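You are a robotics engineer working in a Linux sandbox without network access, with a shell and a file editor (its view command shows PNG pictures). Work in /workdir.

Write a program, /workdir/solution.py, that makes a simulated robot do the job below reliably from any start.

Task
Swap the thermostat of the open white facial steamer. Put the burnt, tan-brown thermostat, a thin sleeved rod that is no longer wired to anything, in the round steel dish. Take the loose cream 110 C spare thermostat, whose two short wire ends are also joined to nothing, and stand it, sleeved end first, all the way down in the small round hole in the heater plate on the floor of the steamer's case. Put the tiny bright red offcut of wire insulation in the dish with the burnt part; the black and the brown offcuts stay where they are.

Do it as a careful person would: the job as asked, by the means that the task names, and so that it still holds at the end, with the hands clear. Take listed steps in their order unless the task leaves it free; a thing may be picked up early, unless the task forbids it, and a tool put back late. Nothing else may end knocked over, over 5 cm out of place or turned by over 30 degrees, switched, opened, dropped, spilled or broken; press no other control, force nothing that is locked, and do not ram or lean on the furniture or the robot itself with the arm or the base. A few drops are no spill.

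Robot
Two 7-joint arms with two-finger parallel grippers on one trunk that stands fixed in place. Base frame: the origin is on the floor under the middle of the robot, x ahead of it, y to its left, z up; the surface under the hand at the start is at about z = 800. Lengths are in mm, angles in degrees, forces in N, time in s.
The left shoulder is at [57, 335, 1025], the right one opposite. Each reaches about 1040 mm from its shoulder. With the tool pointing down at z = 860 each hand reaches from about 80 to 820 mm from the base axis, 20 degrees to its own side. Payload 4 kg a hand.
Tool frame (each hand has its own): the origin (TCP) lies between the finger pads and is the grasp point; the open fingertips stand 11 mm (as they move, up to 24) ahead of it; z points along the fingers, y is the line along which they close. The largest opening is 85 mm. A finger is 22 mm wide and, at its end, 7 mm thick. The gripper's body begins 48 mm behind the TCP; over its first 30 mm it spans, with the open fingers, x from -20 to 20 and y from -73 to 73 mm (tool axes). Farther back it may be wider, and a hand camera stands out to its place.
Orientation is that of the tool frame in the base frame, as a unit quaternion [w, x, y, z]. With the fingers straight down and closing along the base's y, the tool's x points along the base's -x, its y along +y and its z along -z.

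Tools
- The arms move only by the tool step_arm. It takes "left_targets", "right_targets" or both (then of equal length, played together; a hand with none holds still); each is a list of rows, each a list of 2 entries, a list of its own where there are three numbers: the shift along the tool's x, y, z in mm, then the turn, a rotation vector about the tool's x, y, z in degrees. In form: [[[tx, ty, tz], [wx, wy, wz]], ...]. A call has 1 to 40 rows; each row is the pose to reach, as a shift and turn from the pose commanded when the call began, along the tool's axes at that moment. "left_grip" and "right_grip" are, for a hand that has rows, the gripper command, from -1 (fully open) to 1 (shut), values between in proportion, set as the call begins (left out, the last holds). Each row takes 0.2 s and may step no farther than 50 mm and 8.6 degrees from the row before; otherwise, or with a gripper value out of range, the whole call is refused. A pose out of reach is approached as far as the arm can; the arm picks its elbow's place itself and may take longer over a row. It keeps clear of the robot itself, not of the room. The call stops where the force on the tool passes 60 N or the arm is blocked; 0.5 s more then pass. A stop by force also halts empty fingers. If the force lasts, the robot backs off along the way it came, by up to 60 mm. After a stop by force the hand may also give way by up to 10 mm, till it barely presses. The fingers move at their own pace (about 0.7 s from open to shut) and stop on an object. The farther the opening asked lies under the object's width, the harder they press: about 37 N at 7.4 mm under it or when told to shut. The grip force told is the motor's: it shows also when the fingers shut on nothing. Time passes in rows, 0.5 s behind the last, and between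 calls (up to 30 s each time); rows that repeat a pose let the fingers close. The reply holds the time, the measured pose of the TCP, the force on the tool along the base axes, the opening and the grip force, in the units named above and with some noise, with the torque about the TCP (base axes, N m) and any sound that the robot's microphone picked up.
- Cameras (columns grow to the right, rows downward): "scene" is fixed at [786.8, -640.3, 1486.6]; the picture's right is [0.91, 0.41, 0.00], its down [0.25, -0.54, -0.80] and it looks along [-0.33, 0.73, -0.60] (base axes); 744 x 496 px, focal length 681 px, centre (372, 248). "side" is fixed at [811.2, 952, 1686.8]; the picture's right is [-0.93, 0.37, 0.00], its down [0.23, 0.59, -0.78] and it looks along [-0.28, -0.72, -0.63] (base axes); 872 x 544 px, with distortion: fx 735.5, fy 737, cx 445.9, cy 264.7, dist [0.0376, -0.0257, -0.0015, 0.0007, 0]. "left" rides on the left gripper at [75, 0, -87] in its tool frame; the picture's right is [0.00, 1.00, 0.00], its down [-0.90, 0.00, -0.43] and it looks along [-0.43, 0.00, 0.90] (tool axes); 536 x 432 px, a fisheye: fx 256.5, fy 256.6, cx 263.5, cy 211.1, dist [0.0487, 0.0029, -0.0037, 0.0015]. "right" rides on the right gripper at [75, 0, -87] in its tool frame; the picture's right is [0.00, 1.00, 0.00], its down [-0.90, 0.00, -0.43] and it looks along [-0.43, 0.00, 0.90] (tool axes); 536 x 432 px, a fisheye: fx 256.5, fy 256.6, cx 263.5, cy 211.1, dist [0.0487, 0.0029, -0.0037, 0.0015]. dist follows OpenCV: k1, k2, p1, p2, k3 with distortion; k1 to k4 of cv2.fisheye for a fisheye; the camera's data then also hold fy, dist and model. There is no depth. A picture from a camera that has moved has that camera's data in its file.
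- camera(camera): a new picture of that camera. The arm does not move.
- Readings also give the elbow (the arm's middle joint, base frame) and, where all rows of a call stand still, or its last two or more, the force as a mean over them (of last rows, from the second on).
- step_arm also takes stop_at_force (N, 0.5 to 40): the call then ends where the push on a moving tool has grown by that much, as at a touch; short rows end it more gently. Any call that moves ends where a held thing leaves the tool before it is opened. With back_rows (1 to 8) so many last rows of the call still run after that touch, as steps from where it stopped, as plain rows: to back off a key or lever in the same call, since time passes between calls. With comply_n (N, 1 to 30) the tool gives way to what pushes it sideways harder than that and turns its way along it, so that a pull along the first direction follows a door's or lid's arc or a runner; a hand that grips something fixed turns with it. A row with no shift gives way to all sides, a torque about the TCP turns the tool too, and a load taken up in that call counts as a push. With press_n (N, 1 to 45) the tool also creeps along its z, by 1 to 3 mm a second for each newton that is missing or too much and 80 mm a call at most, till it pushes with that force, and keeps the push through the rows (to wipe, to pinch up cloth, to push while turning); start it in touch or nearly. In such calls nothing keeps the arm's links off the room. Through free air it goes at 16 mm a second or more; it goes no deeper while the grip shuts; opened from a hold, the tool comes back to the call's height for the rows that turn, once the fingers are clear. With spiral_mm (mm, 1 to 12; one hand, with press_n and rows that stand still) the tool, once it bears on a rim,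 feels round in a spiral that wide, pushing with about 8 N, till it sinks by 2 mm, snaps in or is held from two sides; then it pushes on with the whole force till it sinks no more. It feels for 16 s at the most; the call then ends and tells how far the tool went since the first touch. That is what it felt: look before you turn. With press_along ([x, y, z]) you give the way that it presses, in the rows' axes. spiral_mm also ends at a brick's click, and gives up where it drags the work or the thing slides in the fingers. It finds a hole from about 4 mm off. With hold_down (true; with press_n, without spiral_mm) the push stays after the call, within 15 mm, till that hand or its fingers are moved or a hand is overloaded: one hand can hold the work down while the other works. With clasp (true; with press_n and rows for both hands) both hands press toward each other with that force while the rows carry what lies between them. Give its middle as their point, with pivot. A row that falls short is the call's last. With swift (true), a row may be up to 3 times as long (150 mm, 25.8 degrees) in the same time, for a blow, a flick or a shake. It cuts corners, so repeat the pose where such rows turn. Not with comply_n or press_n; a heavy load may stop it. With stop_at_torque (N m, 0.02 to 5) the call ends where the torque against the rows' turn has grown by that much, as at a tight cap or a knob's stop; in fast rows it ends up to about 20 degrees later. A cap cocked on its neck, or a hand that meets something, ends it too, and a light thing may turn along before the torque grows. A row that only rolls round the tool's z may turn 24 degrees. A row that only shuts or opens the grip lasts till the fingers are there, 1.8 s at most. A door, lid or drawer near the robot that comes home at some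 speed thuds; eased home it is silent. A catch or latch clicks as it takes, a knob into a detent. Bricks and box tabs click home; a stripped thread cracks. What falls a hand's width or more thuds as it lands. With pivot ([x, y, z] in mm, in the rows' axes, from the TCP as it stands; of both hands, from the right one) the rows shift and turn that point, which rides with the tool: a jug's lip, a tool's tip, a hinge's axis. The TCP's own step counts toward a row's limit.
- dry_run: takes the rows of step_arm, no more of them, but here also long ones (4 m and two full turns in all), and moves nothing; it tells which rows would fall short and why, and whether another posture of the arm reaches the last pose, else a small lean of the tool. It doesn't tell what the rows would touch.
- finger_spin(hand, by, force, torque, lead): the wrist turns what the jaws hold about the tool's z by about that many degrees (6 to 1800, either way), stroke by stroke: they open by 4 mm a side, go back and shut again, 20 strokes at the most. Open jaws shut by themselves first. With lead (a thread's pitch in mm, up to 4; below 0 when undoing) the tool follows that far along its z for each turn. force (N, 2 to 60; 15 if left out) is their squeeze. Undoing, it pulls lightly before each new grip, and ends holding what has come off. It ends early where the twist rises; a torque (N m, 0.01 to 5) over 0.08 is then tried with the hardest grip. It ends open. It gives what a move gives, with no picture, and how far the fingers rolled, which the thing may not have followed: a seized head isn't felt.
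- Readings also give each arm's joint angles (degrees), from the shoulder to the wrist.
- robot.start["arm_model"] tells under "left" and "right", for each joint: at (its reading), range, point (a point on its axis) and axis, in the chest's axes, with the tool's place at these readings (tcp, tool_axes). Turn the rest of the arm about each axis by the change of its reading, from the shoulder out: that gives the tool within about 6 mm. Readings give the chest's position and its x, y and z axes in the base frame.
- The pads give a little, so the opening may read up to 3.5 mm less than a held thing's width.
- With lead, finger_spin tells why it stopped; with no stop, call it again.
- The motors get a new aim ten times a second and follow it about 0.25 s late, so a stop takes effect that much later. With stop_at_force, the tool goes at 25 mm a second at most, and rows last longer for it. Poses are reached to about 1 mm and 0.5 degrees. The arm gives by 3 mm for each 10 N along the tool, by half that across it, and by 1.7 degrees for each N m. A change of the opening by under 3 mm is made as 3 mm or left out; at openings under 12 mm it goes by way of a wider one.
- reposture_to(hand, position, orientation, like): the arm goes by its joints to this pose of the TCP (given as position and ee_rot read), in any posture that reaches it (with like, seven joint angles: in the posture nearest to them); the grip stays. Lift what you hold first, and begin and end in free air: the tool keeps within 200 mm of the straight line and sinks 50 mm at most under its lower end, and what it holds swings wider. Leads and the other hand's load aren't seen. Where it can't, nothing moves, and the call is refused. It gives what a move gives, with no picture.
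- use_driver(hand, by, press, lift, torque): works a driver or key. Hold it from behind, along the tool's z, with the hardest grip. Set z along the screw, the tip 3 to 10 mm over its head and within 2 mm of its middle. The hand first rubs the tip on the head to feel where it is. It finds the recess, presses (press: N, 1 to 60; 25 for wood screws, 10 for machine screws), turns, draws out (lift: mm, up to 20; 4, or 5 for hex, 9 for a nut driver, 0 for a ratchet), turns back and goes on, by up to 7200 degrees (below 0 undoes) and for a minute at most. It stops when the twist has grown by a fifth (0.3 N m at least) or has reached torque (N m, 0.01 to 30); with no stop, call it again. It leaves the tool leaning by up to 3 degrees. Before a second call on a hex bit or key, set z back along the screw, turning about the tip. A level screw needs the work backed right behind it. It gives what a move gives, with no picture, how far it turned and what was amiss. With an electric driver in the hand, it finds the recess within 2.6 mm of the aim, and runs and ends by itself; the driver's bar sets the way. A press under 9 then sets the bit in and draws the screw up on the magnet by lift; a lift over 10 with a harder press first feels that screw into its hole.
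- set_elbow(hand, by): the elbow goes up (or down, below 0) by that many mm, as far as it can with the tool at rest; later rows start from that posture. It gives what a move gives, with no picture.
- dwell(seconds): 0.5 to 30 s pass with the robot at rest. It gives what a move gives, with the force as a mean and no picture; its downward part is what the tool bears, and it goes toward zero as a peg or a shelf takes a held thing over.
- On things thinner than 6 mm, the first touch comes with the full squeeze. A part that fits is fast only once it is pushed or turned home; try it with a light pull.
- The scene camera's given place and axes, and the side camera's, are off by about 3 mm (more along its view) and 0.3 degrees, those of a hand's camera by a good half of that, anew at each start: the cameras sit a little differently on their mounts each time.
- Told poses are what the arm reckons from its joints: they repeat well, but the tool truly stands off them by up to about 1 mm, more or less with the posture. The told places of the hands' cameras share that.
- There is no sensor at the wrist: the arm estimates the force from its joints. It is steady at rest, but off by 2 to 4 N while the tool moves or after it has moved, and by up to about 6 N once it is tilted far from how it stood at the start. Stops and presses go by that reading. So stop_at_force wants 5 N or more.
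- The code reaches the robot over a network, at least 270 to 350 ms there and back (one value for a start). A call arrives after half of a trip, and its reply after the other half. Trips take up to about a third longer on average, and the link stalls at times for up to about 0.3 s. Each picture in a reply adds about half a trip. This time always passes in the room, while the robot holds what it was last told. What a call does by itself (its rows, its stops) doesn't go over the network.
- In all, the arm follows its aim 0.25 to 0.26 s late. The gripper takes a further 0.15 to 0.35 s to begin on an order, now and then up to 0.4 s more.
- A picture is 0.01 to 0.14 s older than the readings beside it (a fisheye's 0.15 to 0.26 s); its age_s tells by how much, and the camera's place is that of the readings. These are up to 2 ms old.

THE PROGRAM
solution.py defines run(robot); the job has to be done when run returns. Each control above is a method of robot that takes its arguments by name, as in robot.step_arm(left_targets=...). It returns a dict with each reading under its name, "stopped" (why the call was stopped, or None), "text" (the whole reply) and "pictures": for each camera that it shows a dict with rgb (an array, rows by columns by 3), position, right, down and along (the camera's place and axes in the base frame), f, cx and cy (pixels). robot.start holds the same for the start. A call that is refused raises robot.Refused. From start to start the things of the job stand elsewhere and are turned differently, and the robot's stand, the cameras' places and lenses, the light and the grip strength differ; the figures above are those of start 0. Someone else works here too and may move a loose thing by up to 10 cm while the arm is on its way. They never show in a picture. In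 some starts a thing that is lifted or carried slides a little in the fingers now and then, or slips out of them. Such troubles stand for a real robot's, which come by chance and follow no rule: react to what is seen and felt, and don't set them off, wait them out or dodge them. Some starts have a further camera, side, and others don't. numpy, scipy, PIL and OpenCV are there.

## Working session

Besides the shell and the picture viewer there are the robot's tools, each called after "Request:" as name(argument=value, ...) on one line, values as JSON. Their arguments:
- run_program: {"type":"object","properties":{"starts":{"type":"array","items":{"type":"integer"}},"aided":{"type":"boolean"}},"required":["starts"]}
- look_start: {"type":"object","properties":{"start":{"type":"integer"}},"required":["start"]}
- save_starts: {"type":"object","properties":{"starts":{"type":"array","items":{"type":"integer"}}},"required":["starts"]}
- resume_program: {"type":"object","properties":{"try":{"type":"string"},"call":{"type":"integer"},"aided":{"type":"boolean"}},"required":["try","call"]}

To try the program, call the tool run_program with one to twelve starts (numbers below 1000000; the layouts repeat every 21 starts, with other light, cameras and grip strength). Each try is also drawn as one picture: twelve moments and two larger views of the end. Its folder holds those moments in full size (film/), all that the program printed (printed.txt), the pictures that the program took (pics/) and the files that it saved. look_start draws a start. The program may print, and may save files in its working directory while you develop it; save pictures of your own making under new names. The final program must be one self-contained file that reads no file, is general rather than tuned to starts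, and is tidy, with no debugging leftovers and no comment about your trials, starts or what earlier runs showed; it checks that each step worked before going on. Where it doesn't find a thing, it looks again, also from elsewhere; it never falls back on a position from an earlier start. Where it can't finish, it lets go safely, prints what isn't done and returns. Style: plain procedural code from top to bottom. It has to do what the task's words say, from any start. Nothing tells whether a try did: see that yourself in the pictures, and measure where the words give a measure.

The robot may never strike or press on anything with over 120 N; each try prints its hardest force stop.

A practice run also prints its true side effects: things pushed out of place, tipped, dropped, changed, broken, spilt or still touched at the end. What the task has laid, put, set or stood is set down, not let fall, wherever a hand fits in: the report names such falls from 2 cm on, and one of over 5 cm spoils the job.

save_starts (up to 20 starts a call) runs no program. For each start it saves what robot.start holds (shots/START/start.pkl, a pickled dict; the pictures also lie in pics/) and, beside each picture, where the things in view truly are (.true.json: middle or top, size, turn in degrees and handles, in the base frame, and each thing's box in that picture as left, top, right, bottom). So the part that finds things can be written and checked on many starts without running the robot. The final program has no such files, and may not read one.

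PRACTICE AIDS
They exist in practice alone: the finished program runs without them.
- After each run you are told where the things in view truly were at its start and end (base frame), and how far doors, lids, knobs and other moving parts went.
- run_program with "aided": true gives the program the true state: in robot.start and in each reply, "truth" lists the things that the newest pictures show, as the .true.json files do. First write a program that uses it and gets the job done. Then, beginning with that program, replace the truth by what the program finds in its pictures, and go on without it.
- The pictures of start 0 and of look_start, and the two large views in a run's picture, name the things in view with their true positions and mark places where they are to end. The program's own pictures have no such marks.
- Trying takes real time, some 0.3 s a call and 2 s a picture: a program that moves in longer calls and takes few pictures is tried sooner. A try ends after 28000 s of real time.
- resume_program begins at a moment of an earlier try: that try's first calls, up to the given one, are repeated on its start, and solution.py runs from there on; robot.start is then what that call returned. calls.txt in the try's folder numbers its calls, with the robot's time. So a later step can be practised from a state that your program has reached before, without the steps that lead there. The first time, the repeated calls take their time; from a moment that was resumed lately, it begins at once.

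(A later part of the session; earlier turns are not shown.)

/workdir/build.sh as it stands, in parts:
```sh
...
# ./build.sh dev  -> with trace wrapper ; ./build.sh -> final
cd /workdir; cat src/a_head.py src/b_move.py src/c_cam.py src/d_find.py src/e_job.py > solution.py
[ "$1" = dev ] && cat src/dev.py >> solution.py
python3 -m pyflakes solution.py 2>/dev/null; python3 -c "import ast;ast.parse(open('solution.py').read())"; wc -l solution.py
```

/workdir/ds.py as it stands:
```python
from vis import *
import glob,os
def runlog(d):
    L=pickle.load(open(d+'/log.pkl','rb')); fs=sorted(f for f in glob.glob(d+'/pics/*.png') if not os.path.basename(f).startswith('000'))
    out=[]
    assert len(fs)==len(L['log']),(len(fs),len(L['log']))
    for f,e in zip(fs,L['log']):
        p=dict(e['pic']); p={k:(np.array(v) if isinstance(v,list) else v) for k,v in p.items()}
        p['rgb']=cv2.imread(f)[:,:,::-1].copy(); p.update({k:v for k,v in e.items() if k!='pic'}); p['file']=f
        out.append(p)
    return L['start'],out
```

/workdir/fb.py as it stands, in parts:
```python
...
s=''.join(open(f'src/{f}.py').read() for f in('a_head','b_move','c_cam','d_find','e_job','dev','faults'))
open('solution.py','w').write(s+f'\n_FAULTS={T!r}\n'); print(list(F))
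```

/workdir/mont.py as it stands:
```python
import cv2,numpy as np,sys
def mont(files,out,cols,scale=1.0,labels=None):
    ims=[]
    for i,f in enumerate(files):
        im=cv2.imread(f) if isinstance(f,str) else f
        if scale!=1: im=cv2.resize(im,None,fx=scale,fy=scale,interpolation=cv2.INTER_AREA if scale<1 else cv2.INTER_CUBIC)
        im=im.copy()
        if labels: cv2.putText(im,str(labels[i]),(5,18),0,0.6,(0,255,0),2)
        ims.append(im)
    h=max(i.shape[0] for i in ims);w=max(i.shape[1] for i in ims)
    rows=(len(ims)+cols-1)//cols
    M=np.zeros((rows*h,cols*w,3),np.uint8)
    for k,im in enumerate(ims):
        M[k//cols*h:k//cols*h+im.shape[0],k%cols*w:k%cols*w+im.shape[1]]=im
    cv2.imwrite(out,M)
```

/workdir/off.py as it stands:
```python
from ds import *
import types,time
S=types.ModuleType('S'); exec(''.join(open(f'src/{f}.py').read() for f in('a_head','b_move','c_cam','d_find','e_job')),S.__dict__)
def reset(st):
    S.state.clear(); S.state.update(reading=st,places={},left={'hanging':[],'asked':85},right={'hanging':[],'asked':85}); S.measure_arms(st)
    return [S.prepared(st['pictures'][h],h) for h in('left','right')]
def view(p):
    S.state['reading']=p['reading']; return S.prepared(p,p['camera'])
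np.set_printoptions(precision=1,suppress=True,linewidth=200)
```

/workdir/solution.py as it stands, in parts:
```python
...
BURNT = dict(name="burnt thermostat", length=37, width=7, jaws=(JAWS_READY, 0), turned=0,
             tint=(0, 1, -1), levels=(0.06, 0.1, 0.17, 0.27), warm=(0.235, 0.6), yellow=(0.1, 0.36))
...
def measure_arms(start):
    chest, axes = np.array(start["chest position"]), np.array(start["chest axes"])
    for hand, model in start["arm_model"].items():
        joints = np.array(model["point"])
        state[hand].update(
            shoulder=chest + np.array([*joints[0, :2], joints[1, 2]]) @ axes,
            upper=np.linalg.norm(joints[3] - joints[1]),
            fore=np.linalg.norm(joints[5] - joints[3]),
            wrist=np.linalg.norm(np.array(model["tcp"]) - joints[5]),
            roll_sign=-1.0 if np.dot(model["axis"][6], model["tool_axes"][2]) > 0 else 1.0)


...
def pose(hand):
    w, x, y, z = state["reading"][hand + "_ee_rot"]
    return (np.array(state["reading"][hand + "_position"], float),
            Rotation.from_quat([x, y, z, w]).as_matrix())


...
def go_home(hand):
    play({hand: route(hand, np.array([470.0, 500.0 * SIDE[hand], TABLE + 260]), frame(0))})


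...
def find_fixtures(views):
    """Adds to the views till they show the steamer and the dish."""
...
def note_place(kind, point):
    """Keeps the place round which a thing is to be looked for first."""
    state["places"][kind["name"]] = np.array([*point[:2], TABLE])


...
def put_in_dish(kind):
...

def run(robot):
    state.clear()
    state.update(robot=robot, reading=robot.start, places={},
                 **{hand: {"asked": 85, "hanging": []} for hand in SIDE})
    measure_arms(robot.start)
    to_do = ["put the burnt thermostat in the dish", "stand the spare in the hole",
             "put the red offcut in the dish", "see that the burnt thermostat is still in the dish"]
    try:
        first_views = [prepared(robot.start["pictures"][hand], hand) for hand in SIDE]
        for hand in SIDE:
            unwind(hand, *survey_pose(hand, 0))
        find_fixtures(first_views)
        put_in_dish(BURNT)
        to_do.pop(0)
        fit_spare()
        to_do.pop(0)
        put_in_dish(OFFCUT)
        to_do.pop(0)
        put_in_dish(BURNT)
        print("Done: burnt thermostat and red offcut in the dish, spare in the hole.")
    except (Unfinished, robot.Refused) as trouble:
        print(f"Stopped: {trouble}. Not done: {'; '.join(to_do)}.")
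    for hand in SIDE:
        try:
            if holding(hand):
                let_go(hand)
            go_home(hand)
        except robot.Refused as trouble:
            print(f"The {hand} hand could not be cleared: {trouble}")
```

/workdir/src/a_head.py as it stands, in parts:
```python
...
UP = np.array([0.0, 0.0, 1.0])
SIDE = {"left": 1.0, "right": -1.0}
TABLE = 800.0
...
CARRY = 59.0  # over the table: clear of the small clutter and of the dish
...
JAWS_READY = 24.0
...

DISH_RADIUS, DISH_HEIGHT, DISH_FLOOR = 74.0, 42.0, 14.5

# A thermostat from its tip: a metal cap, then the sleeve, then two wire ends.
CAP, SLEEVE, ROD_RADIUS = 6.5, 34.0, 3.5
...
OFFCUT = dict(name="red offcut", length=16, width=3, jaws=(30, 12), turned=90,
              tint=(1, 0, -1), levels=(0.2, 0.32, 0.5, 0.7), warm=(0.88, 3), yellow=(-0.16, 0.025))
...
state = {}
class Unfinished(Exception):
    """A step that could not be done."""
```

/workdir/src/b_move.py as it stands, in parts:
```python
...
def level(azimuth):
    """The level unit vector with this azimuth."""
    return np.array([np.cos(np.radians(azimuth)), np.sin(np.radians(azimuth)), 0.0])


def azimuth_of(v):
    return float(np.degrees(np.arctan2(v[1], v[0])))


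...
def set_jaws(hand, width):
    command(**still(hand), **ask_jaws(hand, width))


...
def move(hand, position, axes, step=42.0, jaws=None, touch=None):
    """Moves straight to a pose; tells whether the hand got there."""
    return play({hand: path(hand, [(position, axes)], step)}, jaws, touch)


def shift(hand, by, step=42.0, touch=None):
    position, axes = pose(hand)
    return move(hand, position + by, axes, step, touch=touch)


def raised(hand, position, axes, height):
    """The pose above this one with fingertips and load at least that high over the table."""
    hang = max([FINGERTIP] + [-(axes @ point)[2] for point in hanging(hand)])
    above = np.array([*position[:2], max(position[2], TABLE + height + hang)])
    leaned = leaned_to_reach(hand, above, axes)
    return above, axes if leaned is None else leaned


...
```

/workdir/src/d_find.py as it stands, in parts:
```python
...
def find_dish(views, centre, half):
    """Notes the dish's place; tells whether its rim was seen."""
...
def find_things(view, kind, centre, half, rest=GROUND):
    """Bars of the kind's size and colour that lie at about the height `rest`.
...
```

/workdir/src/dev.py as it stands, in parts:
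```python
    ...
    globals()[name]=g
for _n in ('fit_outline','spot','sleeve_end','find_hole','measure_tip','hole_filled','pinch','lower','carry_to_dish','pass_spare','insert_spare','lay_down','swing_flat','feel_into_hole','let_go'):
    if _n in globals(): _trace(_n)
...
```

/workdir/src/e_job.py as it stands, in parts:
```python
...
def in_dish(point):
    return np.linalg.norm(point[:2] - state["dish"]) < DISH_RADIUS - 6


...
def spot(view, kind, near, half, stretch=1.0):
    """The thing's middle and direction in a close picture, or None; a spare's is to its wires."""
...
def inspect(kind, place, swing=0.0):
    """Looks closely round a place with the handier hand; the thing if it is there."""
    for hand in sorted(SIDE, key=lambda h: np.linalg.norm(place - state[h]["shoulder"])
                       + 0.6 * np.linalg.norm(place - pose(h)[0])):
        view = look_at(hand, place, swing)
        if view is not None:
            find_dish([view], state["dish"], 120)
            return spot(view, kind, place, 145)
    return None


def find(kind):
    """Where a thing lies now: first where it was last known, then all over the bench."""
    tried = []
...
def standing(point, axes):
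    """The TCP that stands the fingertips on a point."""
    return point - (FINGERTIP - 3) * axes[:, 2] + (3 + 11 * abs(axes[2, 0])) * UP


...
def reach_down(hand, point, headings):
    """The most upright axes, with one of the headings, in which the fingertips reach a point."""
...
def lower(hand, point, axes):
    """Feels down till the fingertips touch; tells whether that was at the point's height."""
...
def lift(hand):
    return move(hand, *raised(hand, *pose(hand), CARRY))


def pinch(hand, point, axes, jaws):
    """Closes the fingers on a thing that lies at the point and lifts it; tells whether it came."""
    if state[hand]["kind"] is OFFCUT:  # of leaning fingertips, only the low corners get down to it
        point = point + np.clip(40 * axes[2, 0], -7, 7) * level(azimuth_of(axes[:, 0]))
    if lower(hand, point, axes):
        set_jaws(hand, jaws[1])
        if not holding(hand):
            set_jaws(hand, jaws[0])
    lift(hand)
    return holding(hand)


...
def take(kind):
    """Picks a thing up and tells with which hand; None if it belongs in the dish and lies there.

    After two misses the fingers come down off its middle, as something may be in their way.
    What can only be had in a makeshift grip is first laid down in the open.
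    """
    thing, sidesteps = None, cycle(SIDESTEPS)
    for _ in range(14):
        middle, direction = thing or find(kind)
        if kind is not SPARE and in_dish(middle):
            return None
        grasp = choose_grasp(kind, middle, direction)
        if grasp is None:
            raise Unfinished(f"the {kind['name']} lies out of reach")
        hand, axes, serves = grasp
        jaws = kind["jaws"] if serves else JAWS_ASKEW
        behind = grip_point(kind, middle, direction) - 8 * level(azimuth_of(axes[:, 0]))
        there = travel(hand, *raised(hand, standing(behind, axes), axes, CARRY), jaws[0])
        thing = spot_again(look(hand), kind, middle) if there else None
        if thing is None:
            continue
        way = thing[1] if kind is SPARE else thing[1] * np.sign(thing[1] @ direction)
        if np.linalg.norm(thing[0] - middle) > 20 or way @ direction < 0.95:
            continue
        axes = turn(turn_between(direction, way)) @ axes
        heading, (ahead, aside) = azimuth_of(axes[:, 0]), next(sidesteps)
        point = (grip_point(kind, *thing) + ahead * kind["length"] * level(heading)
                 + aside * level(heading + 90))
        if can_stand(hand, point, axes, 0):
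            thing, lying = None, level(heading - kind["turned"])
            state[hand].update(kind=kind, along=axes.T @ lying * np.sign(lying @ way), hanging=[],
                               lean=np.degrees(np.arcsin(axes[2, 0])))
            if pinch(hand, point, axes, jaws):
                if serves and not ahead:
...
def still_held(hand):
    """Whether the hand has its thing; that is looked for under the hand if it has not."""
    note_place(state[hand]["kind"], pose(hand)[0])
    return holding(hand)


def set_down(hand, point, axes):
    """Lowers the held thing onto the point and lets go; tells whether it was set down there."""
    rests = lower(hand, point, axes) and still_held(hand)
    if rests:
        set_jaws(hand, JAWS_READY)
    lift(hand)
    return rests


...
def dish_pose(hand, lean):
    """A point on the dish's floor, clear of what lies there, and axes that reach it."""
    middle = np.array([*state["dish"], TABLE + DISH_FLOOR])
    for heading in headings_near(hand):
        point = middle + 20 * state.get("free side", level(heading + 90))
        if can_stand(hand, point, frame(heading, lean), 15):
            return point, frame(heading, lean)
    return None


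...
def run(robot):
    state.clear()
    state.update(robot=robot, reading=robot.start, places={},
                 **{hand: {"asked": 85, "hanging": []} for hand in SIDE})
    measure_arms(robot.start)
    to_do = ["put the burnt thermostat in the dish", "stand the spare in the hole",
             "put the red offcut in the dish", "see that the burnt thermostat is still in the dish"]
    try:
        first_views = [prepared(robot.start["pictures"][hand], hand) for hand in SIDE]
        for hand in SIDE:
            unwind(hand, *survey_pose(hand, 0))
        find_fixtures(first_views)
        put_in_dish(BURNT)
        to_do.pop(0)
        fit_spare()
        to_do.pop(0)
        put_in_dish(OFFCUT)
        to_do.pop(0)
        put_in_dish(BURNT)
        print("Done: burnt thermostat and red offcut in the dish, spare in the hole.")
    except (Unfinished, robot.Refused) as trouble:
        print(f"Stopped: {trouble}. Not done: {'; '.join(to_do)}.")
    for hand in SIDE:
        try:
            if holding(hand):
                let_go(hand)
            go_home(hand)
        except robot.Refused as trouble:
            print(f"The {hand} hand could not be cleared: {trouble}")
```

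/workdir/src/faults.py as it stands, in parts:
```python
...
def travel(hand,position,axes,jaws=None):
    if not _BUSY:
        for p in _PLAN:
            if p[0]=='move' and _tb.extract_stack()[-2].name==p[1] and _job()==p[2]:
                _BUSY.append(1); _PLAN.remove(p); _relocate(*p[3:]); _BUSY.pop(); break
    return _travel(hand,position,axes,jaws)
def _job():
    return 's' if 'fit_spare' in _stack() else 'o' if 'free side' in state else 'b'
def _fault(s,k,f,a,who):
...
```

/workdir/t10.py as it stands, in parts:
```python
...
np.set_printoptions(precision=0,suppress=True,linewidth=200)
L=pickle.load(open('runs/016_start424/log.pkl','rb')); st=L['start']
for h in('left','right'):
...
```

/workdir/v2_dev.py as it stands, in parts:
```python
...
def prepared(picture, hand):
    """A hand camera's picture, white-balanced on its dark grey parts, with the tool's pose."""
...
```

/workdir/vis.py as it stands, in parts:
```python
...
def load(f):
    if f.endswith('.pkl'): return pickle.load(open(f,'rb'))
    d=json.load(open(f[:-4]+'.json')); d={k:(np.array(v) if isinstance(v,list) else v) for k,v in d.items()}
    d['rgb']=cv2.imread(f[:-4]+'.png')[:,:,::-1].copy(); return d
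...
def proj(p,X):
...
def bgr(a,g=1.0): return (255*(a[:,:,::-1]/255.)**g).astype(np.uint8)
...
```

View /workdir/v/a.png

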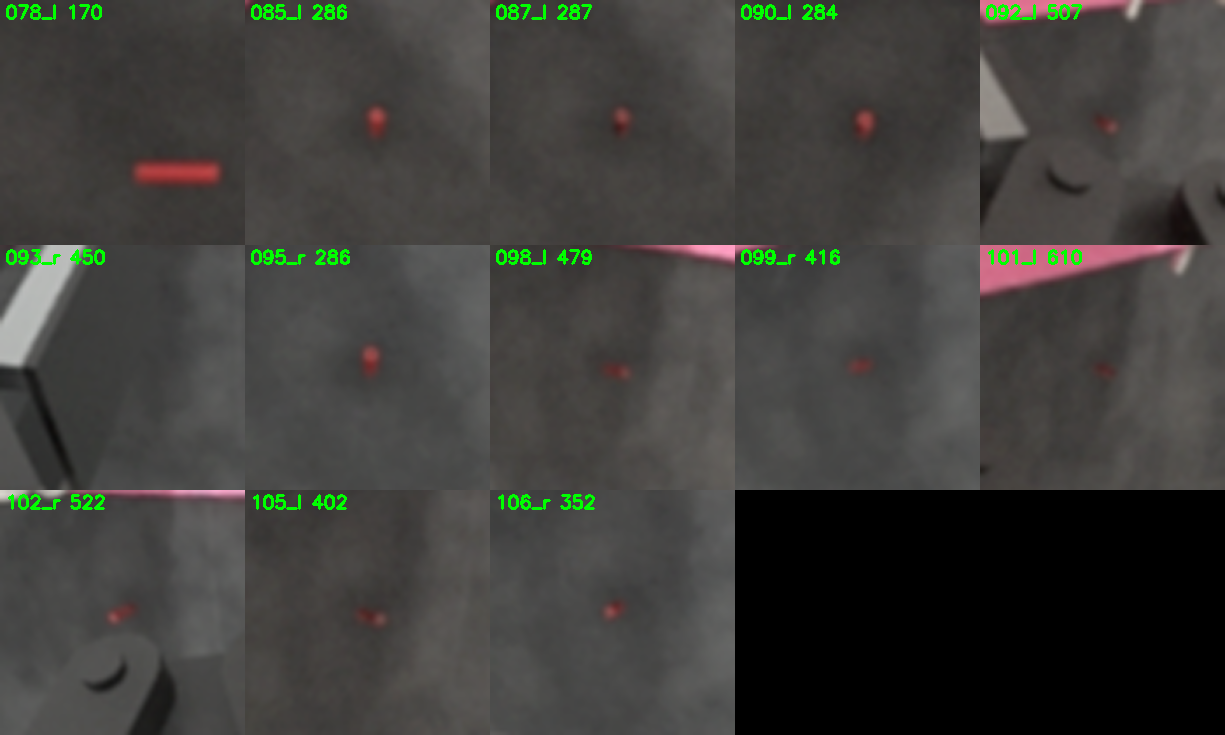

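```bash
cd /workdir && cat > t16.py <<'E'
from vis import *
import glob,json
ims=[]
for f,c,s in (('shots/1000/pics/000_scene.png',[398,156,821],120),('shots/1000/pics/000_side.png',[398,156,821],140)):
    try: p=load(f)
    except Exception as e: print(e); continue
    uv=proj(p,c); im=cv2.getRectSubPix(p['rgb'],(s,s),tuple(map(float,uv))); ims.append(cv2.resize(bgr(im,0.8),(480,480),interpolation=cv2.INTER_CUBIC))
d='runs/025_start745684/pics/'
for f in sorted(glob.glob(d+'*.png')):
    if f.split('/')[-1].startswith('000'): continue
    p=load(f); uv=proj(p,[338,290,802]); dist=np.linalg.norm(p['position']-[338,290,802])
    n=int(f.split('/')[-1][:3])
    if n>80 and 20<uv[0]<516 and 20<uv[1]<412:
        print(f,dist); im=cv2.getRectSubPix(p['rgb'],(200,200),tuple(map(float,uv))); ims.append(cv2.resize(bgr(im,0.8),(480,480),interpolation=cv2.INTER_CUBIC))
mont(ims[:4],'v/a.png',2)
E
python3 t16.py; tail -30 runs/025_start745684/calls.txt
```

```text
runs/025_start745684/pics/087_left.png 295.46536176005463
runs/025_start745684/pics/089_right.png 476.6131974672963
runs/025_start745684/pics/092_left.png 280.9187426997352
43 99.4 s step_arm
44 99.8 s camera
45 103.4 s step_arm
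46 104.7 s step_arm
47 108.6 s step_arm
48 111.8 s step_arm
49 113.2 s step_arm
50 116.3 s step_arm
51 117.8 s step_arm
52 118.2 s camera
53 119.7 s step_arm
54 121.1 s step_arm
55 124.4 s step_arm
56 124.7 s camera
57 128.0 s step_arm
58 131.9 s step_arm
59 132.2 s camera
60 135.5 s step_arm
61 138.5 s step_arm
62 140.1 s step_arm
63 141.6 s step_arm
64 144.6 s step_arm
65 148.5 s step_arm
66 148.8 s camera
67 152.9 s step_arm
68 153.3 s camera
69 157.0 s step_arm
70 157.4 s camera
71 161.7 s step_arm
72 164.7 s step_arm
```

View /workdir/v/a.png

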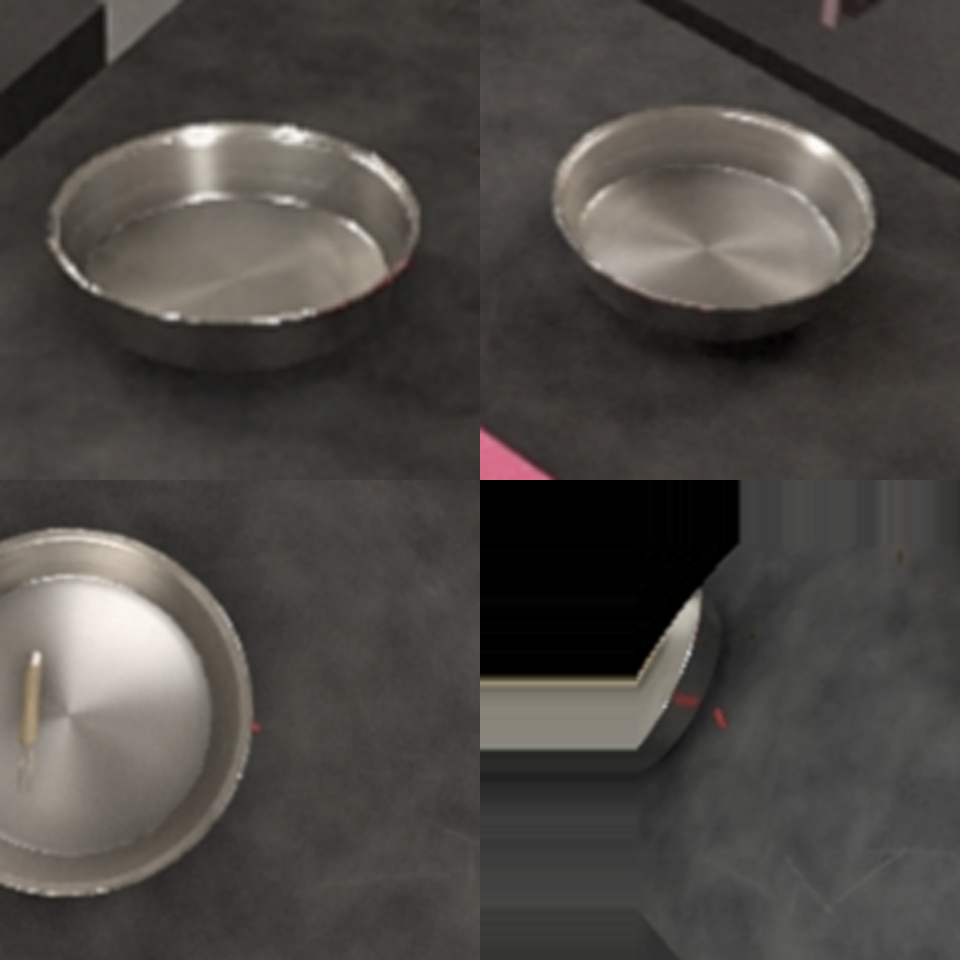

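```bash
cd /workdir && cp -r src src_v1 && python3 - <<'E'
p='src/e_job.py'; s=open(p).read()
def rep(a,b):
    global s
    assert s.count(a)==1,(s.count(a),a); s=s.replace(a,b)
rep('''            find_dish([view], state["dish"], 120)
            return spot(view, kind, place, 145)
    return None
''','''            find_dish([view], state["dish"], 120)
            thing = spot(view, kind, place, 145)
            if thing is None and any(state[h].get("kind") is kind for h in SIDE):
                topple(view, kind, place)
            return thing
    return None
''')
rep('''def pinch(hand, point, axes, jaws):''','''def brush(start, way, length):
    """Sweeps shut fingertips from a point along a level way; tells whether they got through."""
    for hand in sorted(SIDE, key=lambda h: np.linalg.norm(start - state[h]["shoulder"])):
        axes = reach_down(hand, start, [azimuth_of(way), azimuth_of(-way)])
        if axes is not None:
            position = standing(start, axes)
            through = (travel(hand, *raised(hand, position, axes, CARRY), jaws=0)
                       and move(hand, position, axes, step=5, touch=8)
                       and shift(hand, length * way, step=4, touch=12))
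            shift(hand, -8 * way)
            set_jaws(hand, JAWS_READY)
            lift(hand)
            return through
    return False


def topple(view, kind, near):
    """Tips over a thing that has come to stand on its end, and so shows as a stub."""
    stub = spot(view, kind, near, 145, 0.35) or spot(view, kind, near, 145, 0.6)
    if stub is not None and not in_dish(stub[0]):
        way = level(azimuth_of(stub[0] - view["position"]))
        if np.linalg.norm((stub[0] + 45 * way)[:2] - state["dish"]) > DISH_RADIUS:
            brush(stub[0] - 30 * way + 0.5 * kind["length"] * UP, way, 35)


def push_dish_from(point):
    """Eases the dish away from a thing that lies beside it; tells whether that was tried."""
    away = state["dish"] - point[:2]
    push = min(DISH_RADIUS + 46 - np.linalg.norm(away), DISH_LEEWAY - state["dish pushed"])
    if push < 5 or in_dish(point):
        return False
    state["dish pushed"] += push
    way = level(azimuth_of(away))
    start = np.array([*state["dish"], TABLE + DISH_HEIGHT / 2]) - (DISH_RADIUS + 22) * way
    if brush(start, way, 11 + push):
        state["dish"] = state["dish"] + push * way[:2]
    return True


def pinch(hand, point, axes, jaws):''')
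rep('''        middle, direction = thing or find(kind)
''','''        seen_closely = thing is not None
        middle, direction = thing or find(kind)
''')
rep('''        if grasp is None:
            raise Unfinished(f"the {kind['name']} lies out of reach")
''','''        if not (grasp and grasp[2]) and push_dish_from(middle):
            thing = None
            continue
        if grasp is None:
            raise Unfinished(f"the {kind['name']} lies out of reach")
''')
rep('''        if np.linalg.norm(thing[0] - middle) > 20 or way @ direction < 0.95:
            continue
''','''        if np.linalg.norm(thing[0] - middle) > 20 or way @ direction < 0.95:
            thing = None if seen_closely else thing
            continue
''')
rep('''    rests = lower(hand, point, axes) and still_held(hand)
    if rests:
''','''    if state[hand]["kind"] is OFFCUT:  # pressed on the ground, it could wedge under a fingertip
        down = move(hand, standing(point, axes) + 5 * UP, axes, step=4, touch=8)
    else:
        down = lower(hand, point, axes)
    rests = still_held(hand) and down
    if rests:
''')
rep('''    state.update(robot=robot, reading=robot.start, places={},
                 **{hand: {"asked": 85, "hanging": []} for hand in SIDE})
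''','''    state.update(robot=robot, reading=robot.start, places={}, dish_pushed=0.0,
                 **{hand: {"asked": 85, "hanging": []} for hand in SIDE})
''')
s=s.replace('state["dish pushed"]','state["dish_pushed"]').replace('"free side"','"free_side"')
open(p,'w').write(s)
p='src/a_head.py'; s=open(p).read()
rep('''DISH_RADIUS, DISH_HEIGHT, DISH_FLOOR = 74.0, 42.0, 14.5
''','''DISH_RADIUS, DISH_HEIGHT, DISH_FLOOR = 74.0, 42.0, 14.5
DISH_LEEWAY = 36.0  # how far in all it may be pushed from its place
''')
open(p,'w').write(s)
s=open('src/faults.py').read().replace("'free side'","'free_side'"); open('src/faults.py','w').write(s)
s=open('src/dev.py').read().replace("'feel_into_hole','let_go')","'feel_into_hole','let_go','brush','push_dish_from')"); open('src/dev.py','w').write(s)
E
cat > t17.py <<'E'
# stubs: real one, and false ones in logged views
from off import *
import sys
st=pickle.load(open('shots/1000/start.pkl','rb'))
d='runs/024_start745684/pics/'
reset(st); S.state['steamer']=np.array([695.,-57.,0]); S.state['dish']=np.array([330.,210.])
for h in('left','right'):
    S.state[h].pop('white'); S.prepared(load(d+f'000_{h}.png'),h)
S.state['reading']=dict(left_opening=24,right_opening=24)
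for n in('085_left','087_left','090_left','095_right'):
    v=S.prepared(load(d+n+'.png'),n[4:])
    print(n,[S.spot(v,S.OFFCUT,np.array([458,-50,800.]),145,s) for s in(1,.35,.6)], [[round(t[0],2) for t in S.find_things(v,dict(S.OFFCUT,length=16*s),np.array([458,-50,800.]),145)] for s in (.35,.6)])
E
python3 t17.py
```

```text
085_left [None, (array([458. , -66.2, 803.5]), array([-0.7,  0.7,  0. ])), (array([458.3, -66.5, 803.5]), array([-0.7,  0.7,  0. ]))] [[np.float64(-0.83)], [np.float64(-0.76)]]
087_left [None, (array([457.7, -66.2, 803.5]), array([-0.7,  0.7,  0. ])), (array([457.7, -66.2, 803.5]), array([-0.7,  0.7,  0. ]))] [[np.float64(-0.68)], [np.float64(-0.35)]]
090_left [None, (array([459.7, -64.3, 803.5]), array([-1. , -0.3,  0. ])), (array([459.8, -64.3, 803.5]), array([-1. , -0.3,  0. ]))] [[np.float64(-0.77)], [np.float64(-0.84)]]
095_right [None, (array([460.8, -65.4, 803.5]), array([-0.8,  0.6,  0. ])), (array([461. , -65.5, 803.5]), array([-0.8,  0.6,  0. ]))] [[np.float64(-0.92)], [np.float64(-0.74)]]
```

```bash
cd /workdir && cat > rs.py <<'E'
# usage: python3 rs.py <run dir with log.pkl for that start> <hand that dropped the offcut> -> resume build
import sys,pickle,numpy as np
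st=pickle.load(open(sys.argv[1]+'/log.pkl','rb'))['start']
def plain(x):
    if isinstance(x,dict): return {k:plain(v) for k,v in x.items()}
    if isinstance(x,(list,tuple,np.ndarray)): return [plain(v) for v in x]
    return x.item() if isinstance(x,np.generic) else x
arm=plain({k:st[k] for k in('arm_model','chest position','chest axes')})
src=lambda *n:''.join(open(f'src/{f}.py').read() for f in n)
s=src('a_head','b_move','c_cam','d_find','e_job')+f'''
def run(robot):
    state.clear()
    state.update(robot=robot, reading=robot.start, places={{}}, dish_pushed=0.0, **{{h: {{"asked": 24, "hanging": []}} for h in SIDE}})
    measure_arms({arm!r})
    h={sys.argv[2]!r}; state[h].update(kind=OFFCUT,asked=12); note_place(OFFCUT,pose(h)[0])
    for g in SIDE: move(g,pose(g)[0]+150*UP,pose(g)[1],jaws=85) if pose(g)[0][2]<950 else None
    try:
        find_fixtures([]); state["free_side"]=level(0)
        put_in_dish(OFFCUT); put_in_dish(BURNT); print("Done")
    except Unfinished as t: print("Stopped",t)
    for g in SIDE: go_home(g)
'''+src('dev')
open('solution.py','w').write(s)
E
ls runs/025_start745684; python3 rs.py runs/025_start745684 left
```

```text
calls.txt
film
film.png
log.pkl
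pics
printed.txt
solution.py
trace.txt
```

Request:
resume_program(try="024_start745684", call=64, aided=true)

```text
start 745684: the program ran to its end; ended at 251 s after 54 calls; force stops 0; side effects: insulation offcut was let fall 3 cm into its place; picture: runs/027_start745684/film.png
truly, at the start (base frame, mm): burnt thermostat middle [719.0, 220.0, 809.0], turned -90.0 degrees; steel parts dish middle [332.0, 370.0, 821.0], turned -137.0 degrees; spare thermostat middle [430.0, -181.0, 804.0], turned 0.0 degrees; insulation offcut middle [450.0, -50.0, 802.0], turned -90.0 degrees; heat knob middle [545.0, -74.0, 889.0], turned to 35.0 degrees (shut -35.0, open 35.0); steamer power switch middle [542.0, -19.0, 884.0], turned to -25.0 degrees (shut -25.0, open 25.0); wired thermostat middle [596.0, -82.0, 844.0], turned 177.0 degrees; white switch lead middle [605.0, 13.0, 900.0]; thermostat lead middle [614.0, -54.0, 861.0]; red wire splice middle [655.0, -48.0, 882.0], turned 106.0 degrees; thermostat lead middle [599.0, -30.0, 842.0]; red wire middle [646.0, -10.0, 884.0]; facial steamer middle [645.0, -58.0, 875.0], turned -90.0 degrees; white lamp lead middle [619.0, 26.0, 881.0]; steam nozzle middle [645.0, -300.0, 870.0], turned to -0.0 degrees (shut 0.0, open 90.0); brown wire middle [619.0, 5.0, 851.0]
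truly, at the end (base frame, mm): burnt thermostat middle [327.0, 387.0, 818.0], turned -90.0 degrees; steel parts dish middle [332.0, 370.0, 821.0], turned -137.0 degrees; spare thermostat middle [673.0, -41.0, 850.0], turned 11.0 degrees; insulation offcut middle [365.0, 372.0, 816.0], turned -142.0 degrees; steamer cord middle [543.0, 441.0, 807.0]; pliers middle [559.0, -568.0, 808.0], turned -15.0 degrees; fuse test button middle [594.0, 630.0, 831.0], slid to -0.0 (shut 0.0, open 2.0); insulation offcut middle [595.0, -445.0, 802.0], turned 110.0 degrees; blackened fuse middle [620.0, 420.0, 803.0], turned -11.0 degrees; fuse tester middle [630.0, 630.0, 818.0], turned -90.0 degrees; steam nozzle middle [645.0, -300.0, 870.0], turned to 0.0 degrees (shut 0.0, open 90.0); insulating tape middle [665.0, -660.0, 809.0], turned -20.0 degrees; steamer plug middle [736.0, 485.0, 818.0], turned -90.0 degrees; insulating tape middle [650.0, 285.0, 814.0], turned 50.0 degrees; outlet breaker middle [827.0, 556.0, 846.0], turned to 25.0 degrees (shut -25.0, open 25.0); glass fuse middle [795.0, 415.0, 803.0], turned -73.0 degrees
truly, parts that move: heat knob turns from -35 (shut) to 35 (open) degrees: 35 at the start, 35 to 35 on the way, 35 at the end; steamer power switch turns from -25 (shut) to 25 (open) degrees: -25 at the start, -25 to -25 on the way, -25 at the end; steam nozzle turns from 0 (shut) to 90 (open) degrees: -0 at the start, -0 to -0 on the way, 0 at the end; fuse test button slides from 0 (shut) to 2 (open) mm: -0 at the start, -0 to -0 on the way, -0 at the end; outlet breaker turns from -25 (shut) to 25 (open) degrees: 25 at the start, 25 to 25 on the way, 25 at the end; breaker test button slides from 0 (shut) to 2 (open) mm: -0 at the start, -0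 to -0 on the way, -0 at the end; arm set screw turns from 0 (shut) to 540 (open) degrees: 0 at the start, 0 to 0 on the way, 0 at the end; front strap screw turns from 0 (shut) to 540 (open) degrees: 0 at the start, 0 to 0 on the way, 0 at the end
Done
```

Request:
resume_program(try="025_start745684", call=64, aided=true)

```text
start 745684: the program ran to its end; ended at 219 s after 41 calls; force stops 0; side effects: offcut was dropped, not set down; insulation offcut was let fall 6 cm into its place; picture: runs/028_start745684/film.png
truly, at the start (base frame, mm): burnt thermostat middle [719.0, 220.0, 809.0], turned -90.0 degrees; steel parts dish middle [332.0, 370.0, 821.0], turned -137.0 degrees; spare thermostat middle [430.0, -181.0, 804.0], turned 0.0 degrees; insulation offcut middle [450.0, -50.0, 802.0], turned -90.0 degrees; heat knob middle [545.0, -74.0, 889.0], turned to 35.0 degrees (shut -35.0, open 35.0); steamer power switch middle [542.0, -19.0, 884.0], turned to -25.0 degrees (shut -25.0, open 25.0); wired thermostat middle [596.0, -82.0, 844.0], turned 177.0 degrees; white switch lead middle [605.0, 13.0, 900.0]; thermostat lead middle [614.0, -54.0, 861.0]; red wire splice middle [655.0, -48.0, 882.0], turned 106.0 degrees; thermostat lead middle [599.0, -30.0, 842.0]; red wire middle [646.0, -10.0, 884.0]; facial steamer middle [645.0, -58.0, 875.0], turned -90.0 degrees; white lamp lead middle [619.0, 26.0, 881.0]; steam nozzle middle [645.0, -300.0, 870.0], turned to -0.0 degrees (shut 0.0, open 90.0); brown wire middle [619.0, 5.0, 851.0]
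truly, at the end (base frame, mm): burnt thermostat middle [339.0, 353.0, 818.0], turned -101.0 degrees; steel parts dish middle [341.0, 336.0, 821.0], turned -148.0 degrees; spare thermostat middle [673.0, -41.0, 850.0], turned 10.0 degrees; steamer cord middle [543.0, 441.0, 807.0]; pliers middle [559.0, -568.0, 808.0], turned -15.0 degrees; fuse test button middle [594.0, 630.0, 831.0], slid to -0.0 (shut 0.0, open 2.0); insulation offcut middle [595.0, -445.0, 802.0], turned 110.0 degrees; blackened fuse middle [620.0, 420.0, 803.0], turned -11.0 degrees; fuse tester middle [630.0, 630.0, 818.0], turned -90.0 degrees; steam nozzle middle [645.0, -300.0, 870.0], turned to 0.0 degrees (shut 0.0, open 90.0); insulating tape middle [665.0, -660.0, 809.0], turned -20.0 degrees; steamer plug middle [736.0, 485.0, 818.0], turned -90.0 degrees; insulation offcut middle [715.0, 390.0, 802.0], turned 75.0 degrees; insulating tape middle [650.0, 285.0, 814.0], turned 50.0 degrees; outlet breaker middle [827.0, 556.0, 846.0], turned to 25.0 degrees (shut -25.0, open 25.0); glass fuse middle [795.0, 415.0, 803.0], turned -73.0 degrees
truly, parts that move: heat knob turns from -35 (shut) to 35 (open) degrees: 35 at the start, 35 to 35 on the way, 35 at the end; steamer power switch turns from -25 (shut) to 25 (open) degrees: -25 at the start, -25 to -25 on the way, -25 at the end; steam nozzle turns from 0 (shut) to 90 (open) degrees: -0 at the start, -0 to -0 on the way, 0 at the end; fuse test button slides from 0 (shut) to 2 (open) mm: -0 at the start, -0 to -0 on the way, -0 at the end; outlet breaker turns from -25 (shut) to 25 (open) degrees: 25 at the start, 25 to 25 on the way, 25 at the end; breaker test button slides from 0 (shut) to 2 (open) mm: -0 at the start, -0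 to -0 on the way, -0 at the end; arm set screw turns from 0 (shut) to 540 (open) degrees: 0 at the start, 0 to 0 on the way, 0 at the end; front strap screw turns from 0 (shut) to 540 (open) degrees: 0 at the start, 0 to 0 on the way, 0 at the end
Stopped the red offcut is not to be seen
```

```bash
cd /workdir; for d in runs/027_start745684 runs/028_start745684; do echo == $d; grep -v "fit_outline\|survey" $d/trace.txt | cut -c1-210 | head -75; done
```

```text
== runs/027_start745684
[7] t=156.3 travel<look_at<inspect L[289.5, 105.0, 973.5] o=24.1 Fz=-0.6 
[8] cam#4 left look<look_at<inspect
    > spot red offcut = ([459.4, -67.9, 803.5],[-0.7, 0.7, 0.0])
[9] t=159.6 go_home<make_room<travel R[469.2, -500.7, 1059.7] o=85.0 Fz=0.0 
[10] t=163.8 travel<take<put_in_dish L[465.4, -61.9, 882.4] o=30.1 Fz=0.1 
[11] cam#5 left look<take<put_in_dish
    > spot red offcut = ([458.3, -60.6, 803.5],[0.7, 0.7, 0.0])
[12] t=167.8 travel<take<put_in_dish L[452.7, -55.5, 884.0] o=30.1 Fz=-0.3 
[13] cam#6 left look<take<put_in_dish
    > spot red offcut = None
    > spot red offcut = ([453.9, -63.2, 803.5],[-0.7, 0.7, 0.0])
[14] t=170.2 travel<look_at<inspect L[375.1, 15.1, 973.7] o=24.1 Fz=-0.7 
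[15] cam#7 left look<look_at<inspect
    > spot red offcut = None
    > spot red offcut = ([456.9, -65.6, 803.5],[-0.7, 0.7, 0.0])
[16] t=174.4 go_home<make_room<travel L[470.3, 500.0, 1059.1] o=24.1 Fz=-1.1 
[17] t=177.9 travel<brush<topple R[437.4, -44.7, 882.4] o=0.0 Fz=0.5 
[18] t=180.9 move<brush<topple R[435.9, -44.6, 835.3] o=0.0 Fz=0.7 
[19] t=183.8 move<shift<brush R[461.0, -68.5, 835.9] o=0.0 Fz=-1.6 
[20] t=185.0 move<shift<brush R[455.5, -63.4, 836.1] o=0.0 Fz=1.8 
[21] t=186.7 set_jaws<brush<topple R[455.6, -63.3, 836.1] o=24.1 Fz=1.9 
[22] t=188.1 move<lift<brush R[455.6, -63.2, 882.8] o=24.1 Fz=1.6 
    > brush = True
[23] t=192.6 travel<look_at<inspect R[363.0, -129.2, 973.8] o=24.1 Fz=0.5 
[24] cam#8 right look<look_at<inspect
    > spot red offcut = ([467.5, -68.0, 803.5],[-0.9, 0.5, 0.0])
[25] t=196.3 go_home<make_room<travel R[470.1, -500.6, 1060.3] o=24.1 Fz=0.2 
[26] t=200.7 travel<take<put_in_dish L[469.4, -63.4, 881.8] o=30.1 Fz=-0.9 
[27] cam#9 left look<take<put_in_dish
    > spot red offcut = ([464.0, -68.4, 803.5],[-0.9, 0.5, 0.0])
[28] t=204.1 move<lower<pinch L[465.3, -66.0, 839.0] o=30.1 Fz=-0.8 
[29] t=207.1 move<lower<pinch L[465.3, -66.4, 825.2] o=30.1 Fz=1.0 ['TOUCH']
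    > lower left = True
[30] t=208.6 set_jaws<pinch<take L[465.3, -66.7, 826.0] o=16.1 Fz=2.3 
[31] t=210.0 move<lift<pinch L[464.9, -66.3, 882.2] o=16.1 Fz=1.0 
    > pinch left = True
[32] t=213.5 travel<carry_to_dish<put_in_dish L[365.2, 387.1, 883.1] o=15.0 Fz=0.2 
[33] cam#10 left look<carry_to_dish<put_in_dish
    TRUTH in left insulation offcut [4.6, -0.3, 24.7] -118.0 92
[34] t=216.1 move<set_down<carry_to_dish L[356.4, 376.9, 863.6] o=11.9 Fz=0.0 ['stopped in row 7 (left hand): the held thing left the tool; the commanded pose is now the ']
[35] t=217.4 move<lift<set_down L[356.5, 376.9, 883.4] o=11.9 Fz=0.0 
[36] t=218.6 travel<carry_to_dish<put_in_dish L[361.9, 388.7, 882.7] o=11.9 Fz=-1.0 
    > carry_to_dish left = False
[37] t=223.4 travel<look_at<inspect L[285.2, 373.4, 991.3] o=24.1 Fz=-0.3 
[38] cam#11 left look<look_at<inspect
    > spot red offcut = ([364.3, 370.4, 816.0],[-0.6, 0.8, 0.0])
[42] t=232.3 travel<look_at<inspect L[515.3, 572.9, 972.0] o=24.5 Fz=-0.5 
[43] cam#14 left look<look_at<inspect
    > spot burnt thermostat = None
[44] t=235.0 travel<look_at<inspect L[520.4, 614.0, 973.6] o=24.5 Fz=-0.7 ['left hand out of reach, approached as far as the arm can: row 5 (row 5: joint 1 at its end']
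[45] t=236.2 reposture<settle<travel L[520.5, 613.5, 973.2] o=24.5 Fz=-0.4 
[46] t=237.5 move<travel<look_at L[520.7, 612.0, 1035.0] o=24.5 Fz=-0.4 ['left hand out of reach, approached as far as the arm can: row 2 (row 2: joint 1 at its end']
[47] t=238.6 reposture<settle<move L[520.5, 612.1, 1034.5] o=24.5 Fz=-0.3 
[51] t=245.3 travel<look_at<inspect L[251.8, 371.5, 989.9] o=24.1 Fz=0.8 
[52] cam#17 left look<look_at<inspect
    > spot burnt thermostat = ([334.6, 385.5, 818.0],[-1.0, -0.0, 0.0])
[53] t=248.7 go_home L[470.1, 500.6, 1059.7] o=24.1 Fz=-0.3 
[54] t=251.2 go_home R[468.5, -500.5, 1059.9] o=84.7 Fz=-0.9 
== runs/028_start745684
[1] t=146.5 move L[336.6, 354.4, 1033.6] o=85.0 Fz=1.1 
[8] t=157.7 travel<look_at<inspect L[256.7, 346.3, 989.7] o=24.1 Fz=-0.3 
[9] cam#4 left look<look_at<inspect
    > spot red offcut = None
    > spot red offcut = ([333.9, 285.6, 816.0],[-1.0, 0.2, 0.0])
[10] t=161.9 travel<brush<topple L[325.5, 314.6, 883.4] o=0.0 Fz=0.0 
    TRUTH moved steel parts dish [332.0, 370.0, 821.0] [333.0, 369.0, 823.0]
[11] t=164.5 move<brush<topple L[326.0, 315.4, 848.4] o=0.0 Fz=3.6 
    TRUTH moved steel parts dish [333.0, 369.0, 823.0] [328.0, 338.0, 830.0]
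[12] t=167.5 move<shift<brush L[335.5, 281.4, 848.9] o=0.0 Fz=1.5 
    TRUTH moved steel parts dish [328.0, 338.0, 830.0] [327.0, 343.0, 823.0]
[13] t=168.7 move<shift<brush L[333.4, 289.2, 848.7] o=0.0 Fz=3.3 
    TRUTH moved steel parts dish [327.0, 343.0, 823.0] [341.0, 337.0, 823.0]
[14] t=170.2 set_jaws<brush<topple L[333.9, 289.2, 848.8] o=23.4 Fz=3.3 
    TRUTH moved steel parts dish [341.0, 337.0, 823.0] [341.0, 336.0, 821.0]
[15] t=171.4 move<lift<brush L[333.9, 288.8, 882.1] o=24.1 Fz=-0.8 
    > brush = True
[16] t=175.4 travel<look_at<inspect L[260.6, 299.9, 990.9] o=24.1 Fz=-0.7 
[17] cam#5 left look<look_at<inspect
    > spot red offcut = None
    > spot red offcut = None
    > spot red offcut = None
[18] t=180.3 travel<look_at<inspect L[279.7, 188.7, 973.2] o=24.1 Fz=0.2 
[19] cam#6 left look<look_at<inspect
    > spot red offcut = None
    > spot red offcut = None
    > spot red offcut = None
[23] t=189.7 travel<look_at<inspect L[312.7, 393.9, 974.2] o=24.1 Fz=-1.0 
[24] cam#9 left look<look_at<inspect
    > spot red offcut = None
    > spot red offcut = None
    > spot red offcut = None
[34] t=208.0 go_home<make_room<travel L[470.7, 500.6, 1059.7] o=85.0 Fz=-0.1 
[35] t=210.2 travel<look_at<inspect R[474.3, -65.5, 973.1] o=24.1 Fz=-1.3 
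[36] cam#16 right look<look_at<inspect
    > spot red offcut = None
    > spot red offcut = ([576.7, -41.4, 803.5],[-0.7, -0.7, 0.0])
    > brush = False
[40] t=217.3 go_home L[470.6, 500.1, 1059.5] o=85.0 Fz=-0.2 
[41] t=218.9 go_home R[470.0, -500.4, 1059.9] o=85.0 Fz=0.7 
```

```bash
cd /workdir; cat > t18.py <<'E'
import glob,re
for d in sorted(glob.glob('runs/0[12]*/trace.txt')):
    if int(d[5:8]) not in (16,20,25,27): continue
    L=open(d).read().split('\n'); on=False; row=[]
    for i,l in enumerate(L):
        m=re.match(r'\[\d+\] t=(\S+) (\S+) ([LR])\[(\S+), (\S+), (\S+)\] o=(\S+) Fz=(\S+)',l)
        if m and m[2].startswith('set_jaws<pinch') and 12.7<float(m[7])<20:
            p=re.search(r', (\S+)\] o=\S+ Fz=(\S+)',L[i-2]); on=True; row=[d[5:-10],m[3],f'touch {p[1]} F{p[2]} | shut z{m[6]} F{m[8]} o{m[7]}']; t0=float(m[1]); continue
        if on and m:
            row.append(f'{float(m[1])-t0:.0f}s:{m[7]}'+('!' if 'left the tool' in l else ''))
            if not 12.7<float(m[7])<20: print(*row); on=False
        if on and 'TRUTH in' in l and 'offcut' in l: row.append(l[l.index('['):].replace(' ',''))
E
python3 t18.py; cat exp2.py | head -60
```

```text
016_start121 L touch 822.9 F-1.1 | shut z823.9 F1.3 o16.0 2s:16.0 5s:16.0 8s:16.0 11s:16.0 12s:24.1
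016_start19 R touch 823.5 F1.6 | shut z824.2 F3.9 o16.0 2s:16.0 4s:16.0 7s:16.0 10s:16.0 12s:23.9
016_start20 R touch 823.6 F0.3 | shut z824.1 F1.5 o16.0 1s:16.0 5s:16.0 8s:16.0 11s:16.0 12s:24.4
016_start222 R touch 824.7 F-0.3 | shut z825.0 F1.6 o16.0 1s:16.0 4s:16.0 7s:16.0 9s:16.0 11s:24.4
016_start323 R touch 823.6 F1.3 | shut z824.4 F2.1 o15.9 1s:15.9 4s:15.9 7s:15.9 10s:15.9 11s:24.4
016_start525 R touch 823.3 F1.3 | shut z824.2 F2.5 o15.9 2s:15.9 3s:15.9 7s:15.9 10s:15.9 12s:24.0
016_start626 R touch 823.9 F1.7 | shut z824.6 F3.0 o16.0 2s:16.0 4s:16.0 8s:16.0 10s:16.0 12s:24.1
020_start106385 R touch 823.4 F0.4 | shut z824.3 F2.2 o16.0 1s:16.0 4s:16.0 8s:16.0 10s:16.0 12s:23.5
020_start217496 R touch 823.5 F1.3 | shut z824.1 F1.8 o16.1 1s:16.1 4s:16.1 8s:16.1 11s:16.1 12s:24.5
020_start328507 L touch 823.4 F3.5 | shut z824.0 F3.2 o16.1 2s:16.1 5s:16.1 9s:16.1 11s:16.1 13s:24.0
020_start40117 R touch 823.4 F1.4 | shut z824.0 F3.9 o16.0 2s:16.0 3s:16.0 7s:16.0 9s:16.0 11s:23.9
020_start439618 L touch 823.6 F1.8 | shut z824.1 F3.6 o16.0 2s:16.0 4s:10.8!
020_start439618 L touch 823.3 F2.7 | shut z824.0 F4.2 o16.0 2s:16.0 4s:16.0 8s:16.0 10s:16.0 12s:24.0
020_start52230 L touch 823.3 F1.4 | shut z823.9 F2.6 o16.1 1s:16.1 5s:16.1 8s:16.1 11s:16.1 13s:23.9
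020_start540729 R touch 823.6 F1.0 | shut z824.5 F2.0 o16.0 1s:16.0 3s:16.0 7s:16.0 9s:16.0 11s:23.9
020_start63841 R touch 823.4 F0.2 | shut z824.3 F2.2 o16.1 1s:16.1 3s:16.1 6s:16.1 9s:16.1 11s:24.0
020_start651830 L touch 823.7 F-1.8 | shut z824.2 F-0.5 o15.9 2s:15.9 5s:15.9 8s:15.9 11s:15.9 13s:24.0
020_start77452 L touch 823.7 F1.7 | shut z824.4 F2.7 o16.0 1s:16.0 5s:16.0 8s:16.0 11s:16.0 12s:24.6
020_start81963 R touch 823.5 F2.4 | shut z824.3 F3.7 o16.0 1s:16.0 3s:16.0 6s:16.0 9s:16.0 10s:24.0
020_start95274 R touch 823.7 F2.3 | shut z824.3 F3.7 o16.0 2s:16.0 3s:16.0 7s:16.0 10s:16.0 11s:24.2
025_start745684 L touch 824.1 F0.9 | shut z824.9 F3.1 o16.1 2s:16.1 4s:11.9!
025_start790136 L touch 823.6 F1.8 | shut z824.4 F2.0 o16.0 2s:16.0 5s:16.0 [-0.4,-0.2,22.3]-90.090 8s:16.0 11s:16.0 13s:23.9
027_start745684 L touch 825.2 F1.0 | shut z826.0 F2.3 o16.1 1s:16.1 5s:15.0 [4.6,-0.3,24.7]-118.092 8s:11.9!

def run(robot):
    state.clear()
    state.update(robot=robot, reading=robot.start, places={},
                 **{hand: {"load": [], "asked": 85} for hand in SIDE})
    measure_arms(robot.start)
    find_fixtures([prepared(robot.start["pictures"][hand], hand) for hand in SIDE]); choose_fitter()
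    hand='right'; res={}
    home=np.array([*on_steamer([-245,-30]),802.])
    thing=find(OFFCUT)
    for rep in range(6):
      for cfg in ((0,14.5),(8,14.5),(0,0),(8,12),(0,12)):
        press,width=cfg
        for k in range(3):
            hs=[azimuth_of(thing[1])+90,azimuth_of(thing[1])+270]
            axes=reach_down(hand,grip_point(OFFCUT,*thing),hs)
            travel(hand,*raised(hand,standing(grip_point(OFFCUT,*thing)-8*axes[:,0],axes),axes,50),jaws=26)
            again=spot(look(hand),OFFCUT,thing[0],60)
            if again and np.linalg.norm(again[0]-thing[0])<25: break
            thing=again or find(OFFCUT)
        thing=again
        hs=[azimuth_of(thing[1])+90,azimuth_of(thing[1])+270]
        axes=reach_down(hand,grip_point(OFFCUT,*thing),hs)
        lower(hand,grip_point(OFFCUT,*thing),axes)
        z0=pose(hand)[0][2]
        if press:
            command(**still(hand,3),press_n=press); z0=pose(hand)[0][2]
            command(**still(hand,3),press_n=press,**ask_jaws(hand,width))
        else: set_jaws(hand,width)
        z1=pose(hand)[0][2]; o1=opening(hand); g=state['reading'][hand+'_gripper_force']
        shift(hand,25*UP); o2=opening(hand)
        a2=frame(20*rep-50); move(hand,standing(home,a2)+25*UP+[0,-60,0],a2); move(hand,standing(home,a2)+15*UP,a2); o3=opening(hand)
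        look(hand); t=TRUTH['insulation offcut']; p,R=pose(hand); q=R.T@(np.array(t['centre'])-p)
        ok=np.linalg.norm(q)<28
        res.setdefault(cfg,[]).append(f"{'OK' if ok else 'xx'} {z1-z0:.1f} {o1}/{o3} g{g:.0f} z{q[2]:.1f}")
        if ok:
            lower(hand,home,a2); set_jaws(hand,26); thing=(home,a2[:,1])
        else: note_place(OFFCUT,thing[0])
        shift(hand,40*UP)
    for k,v in res.items(): print(k,' | '.join(v))
```

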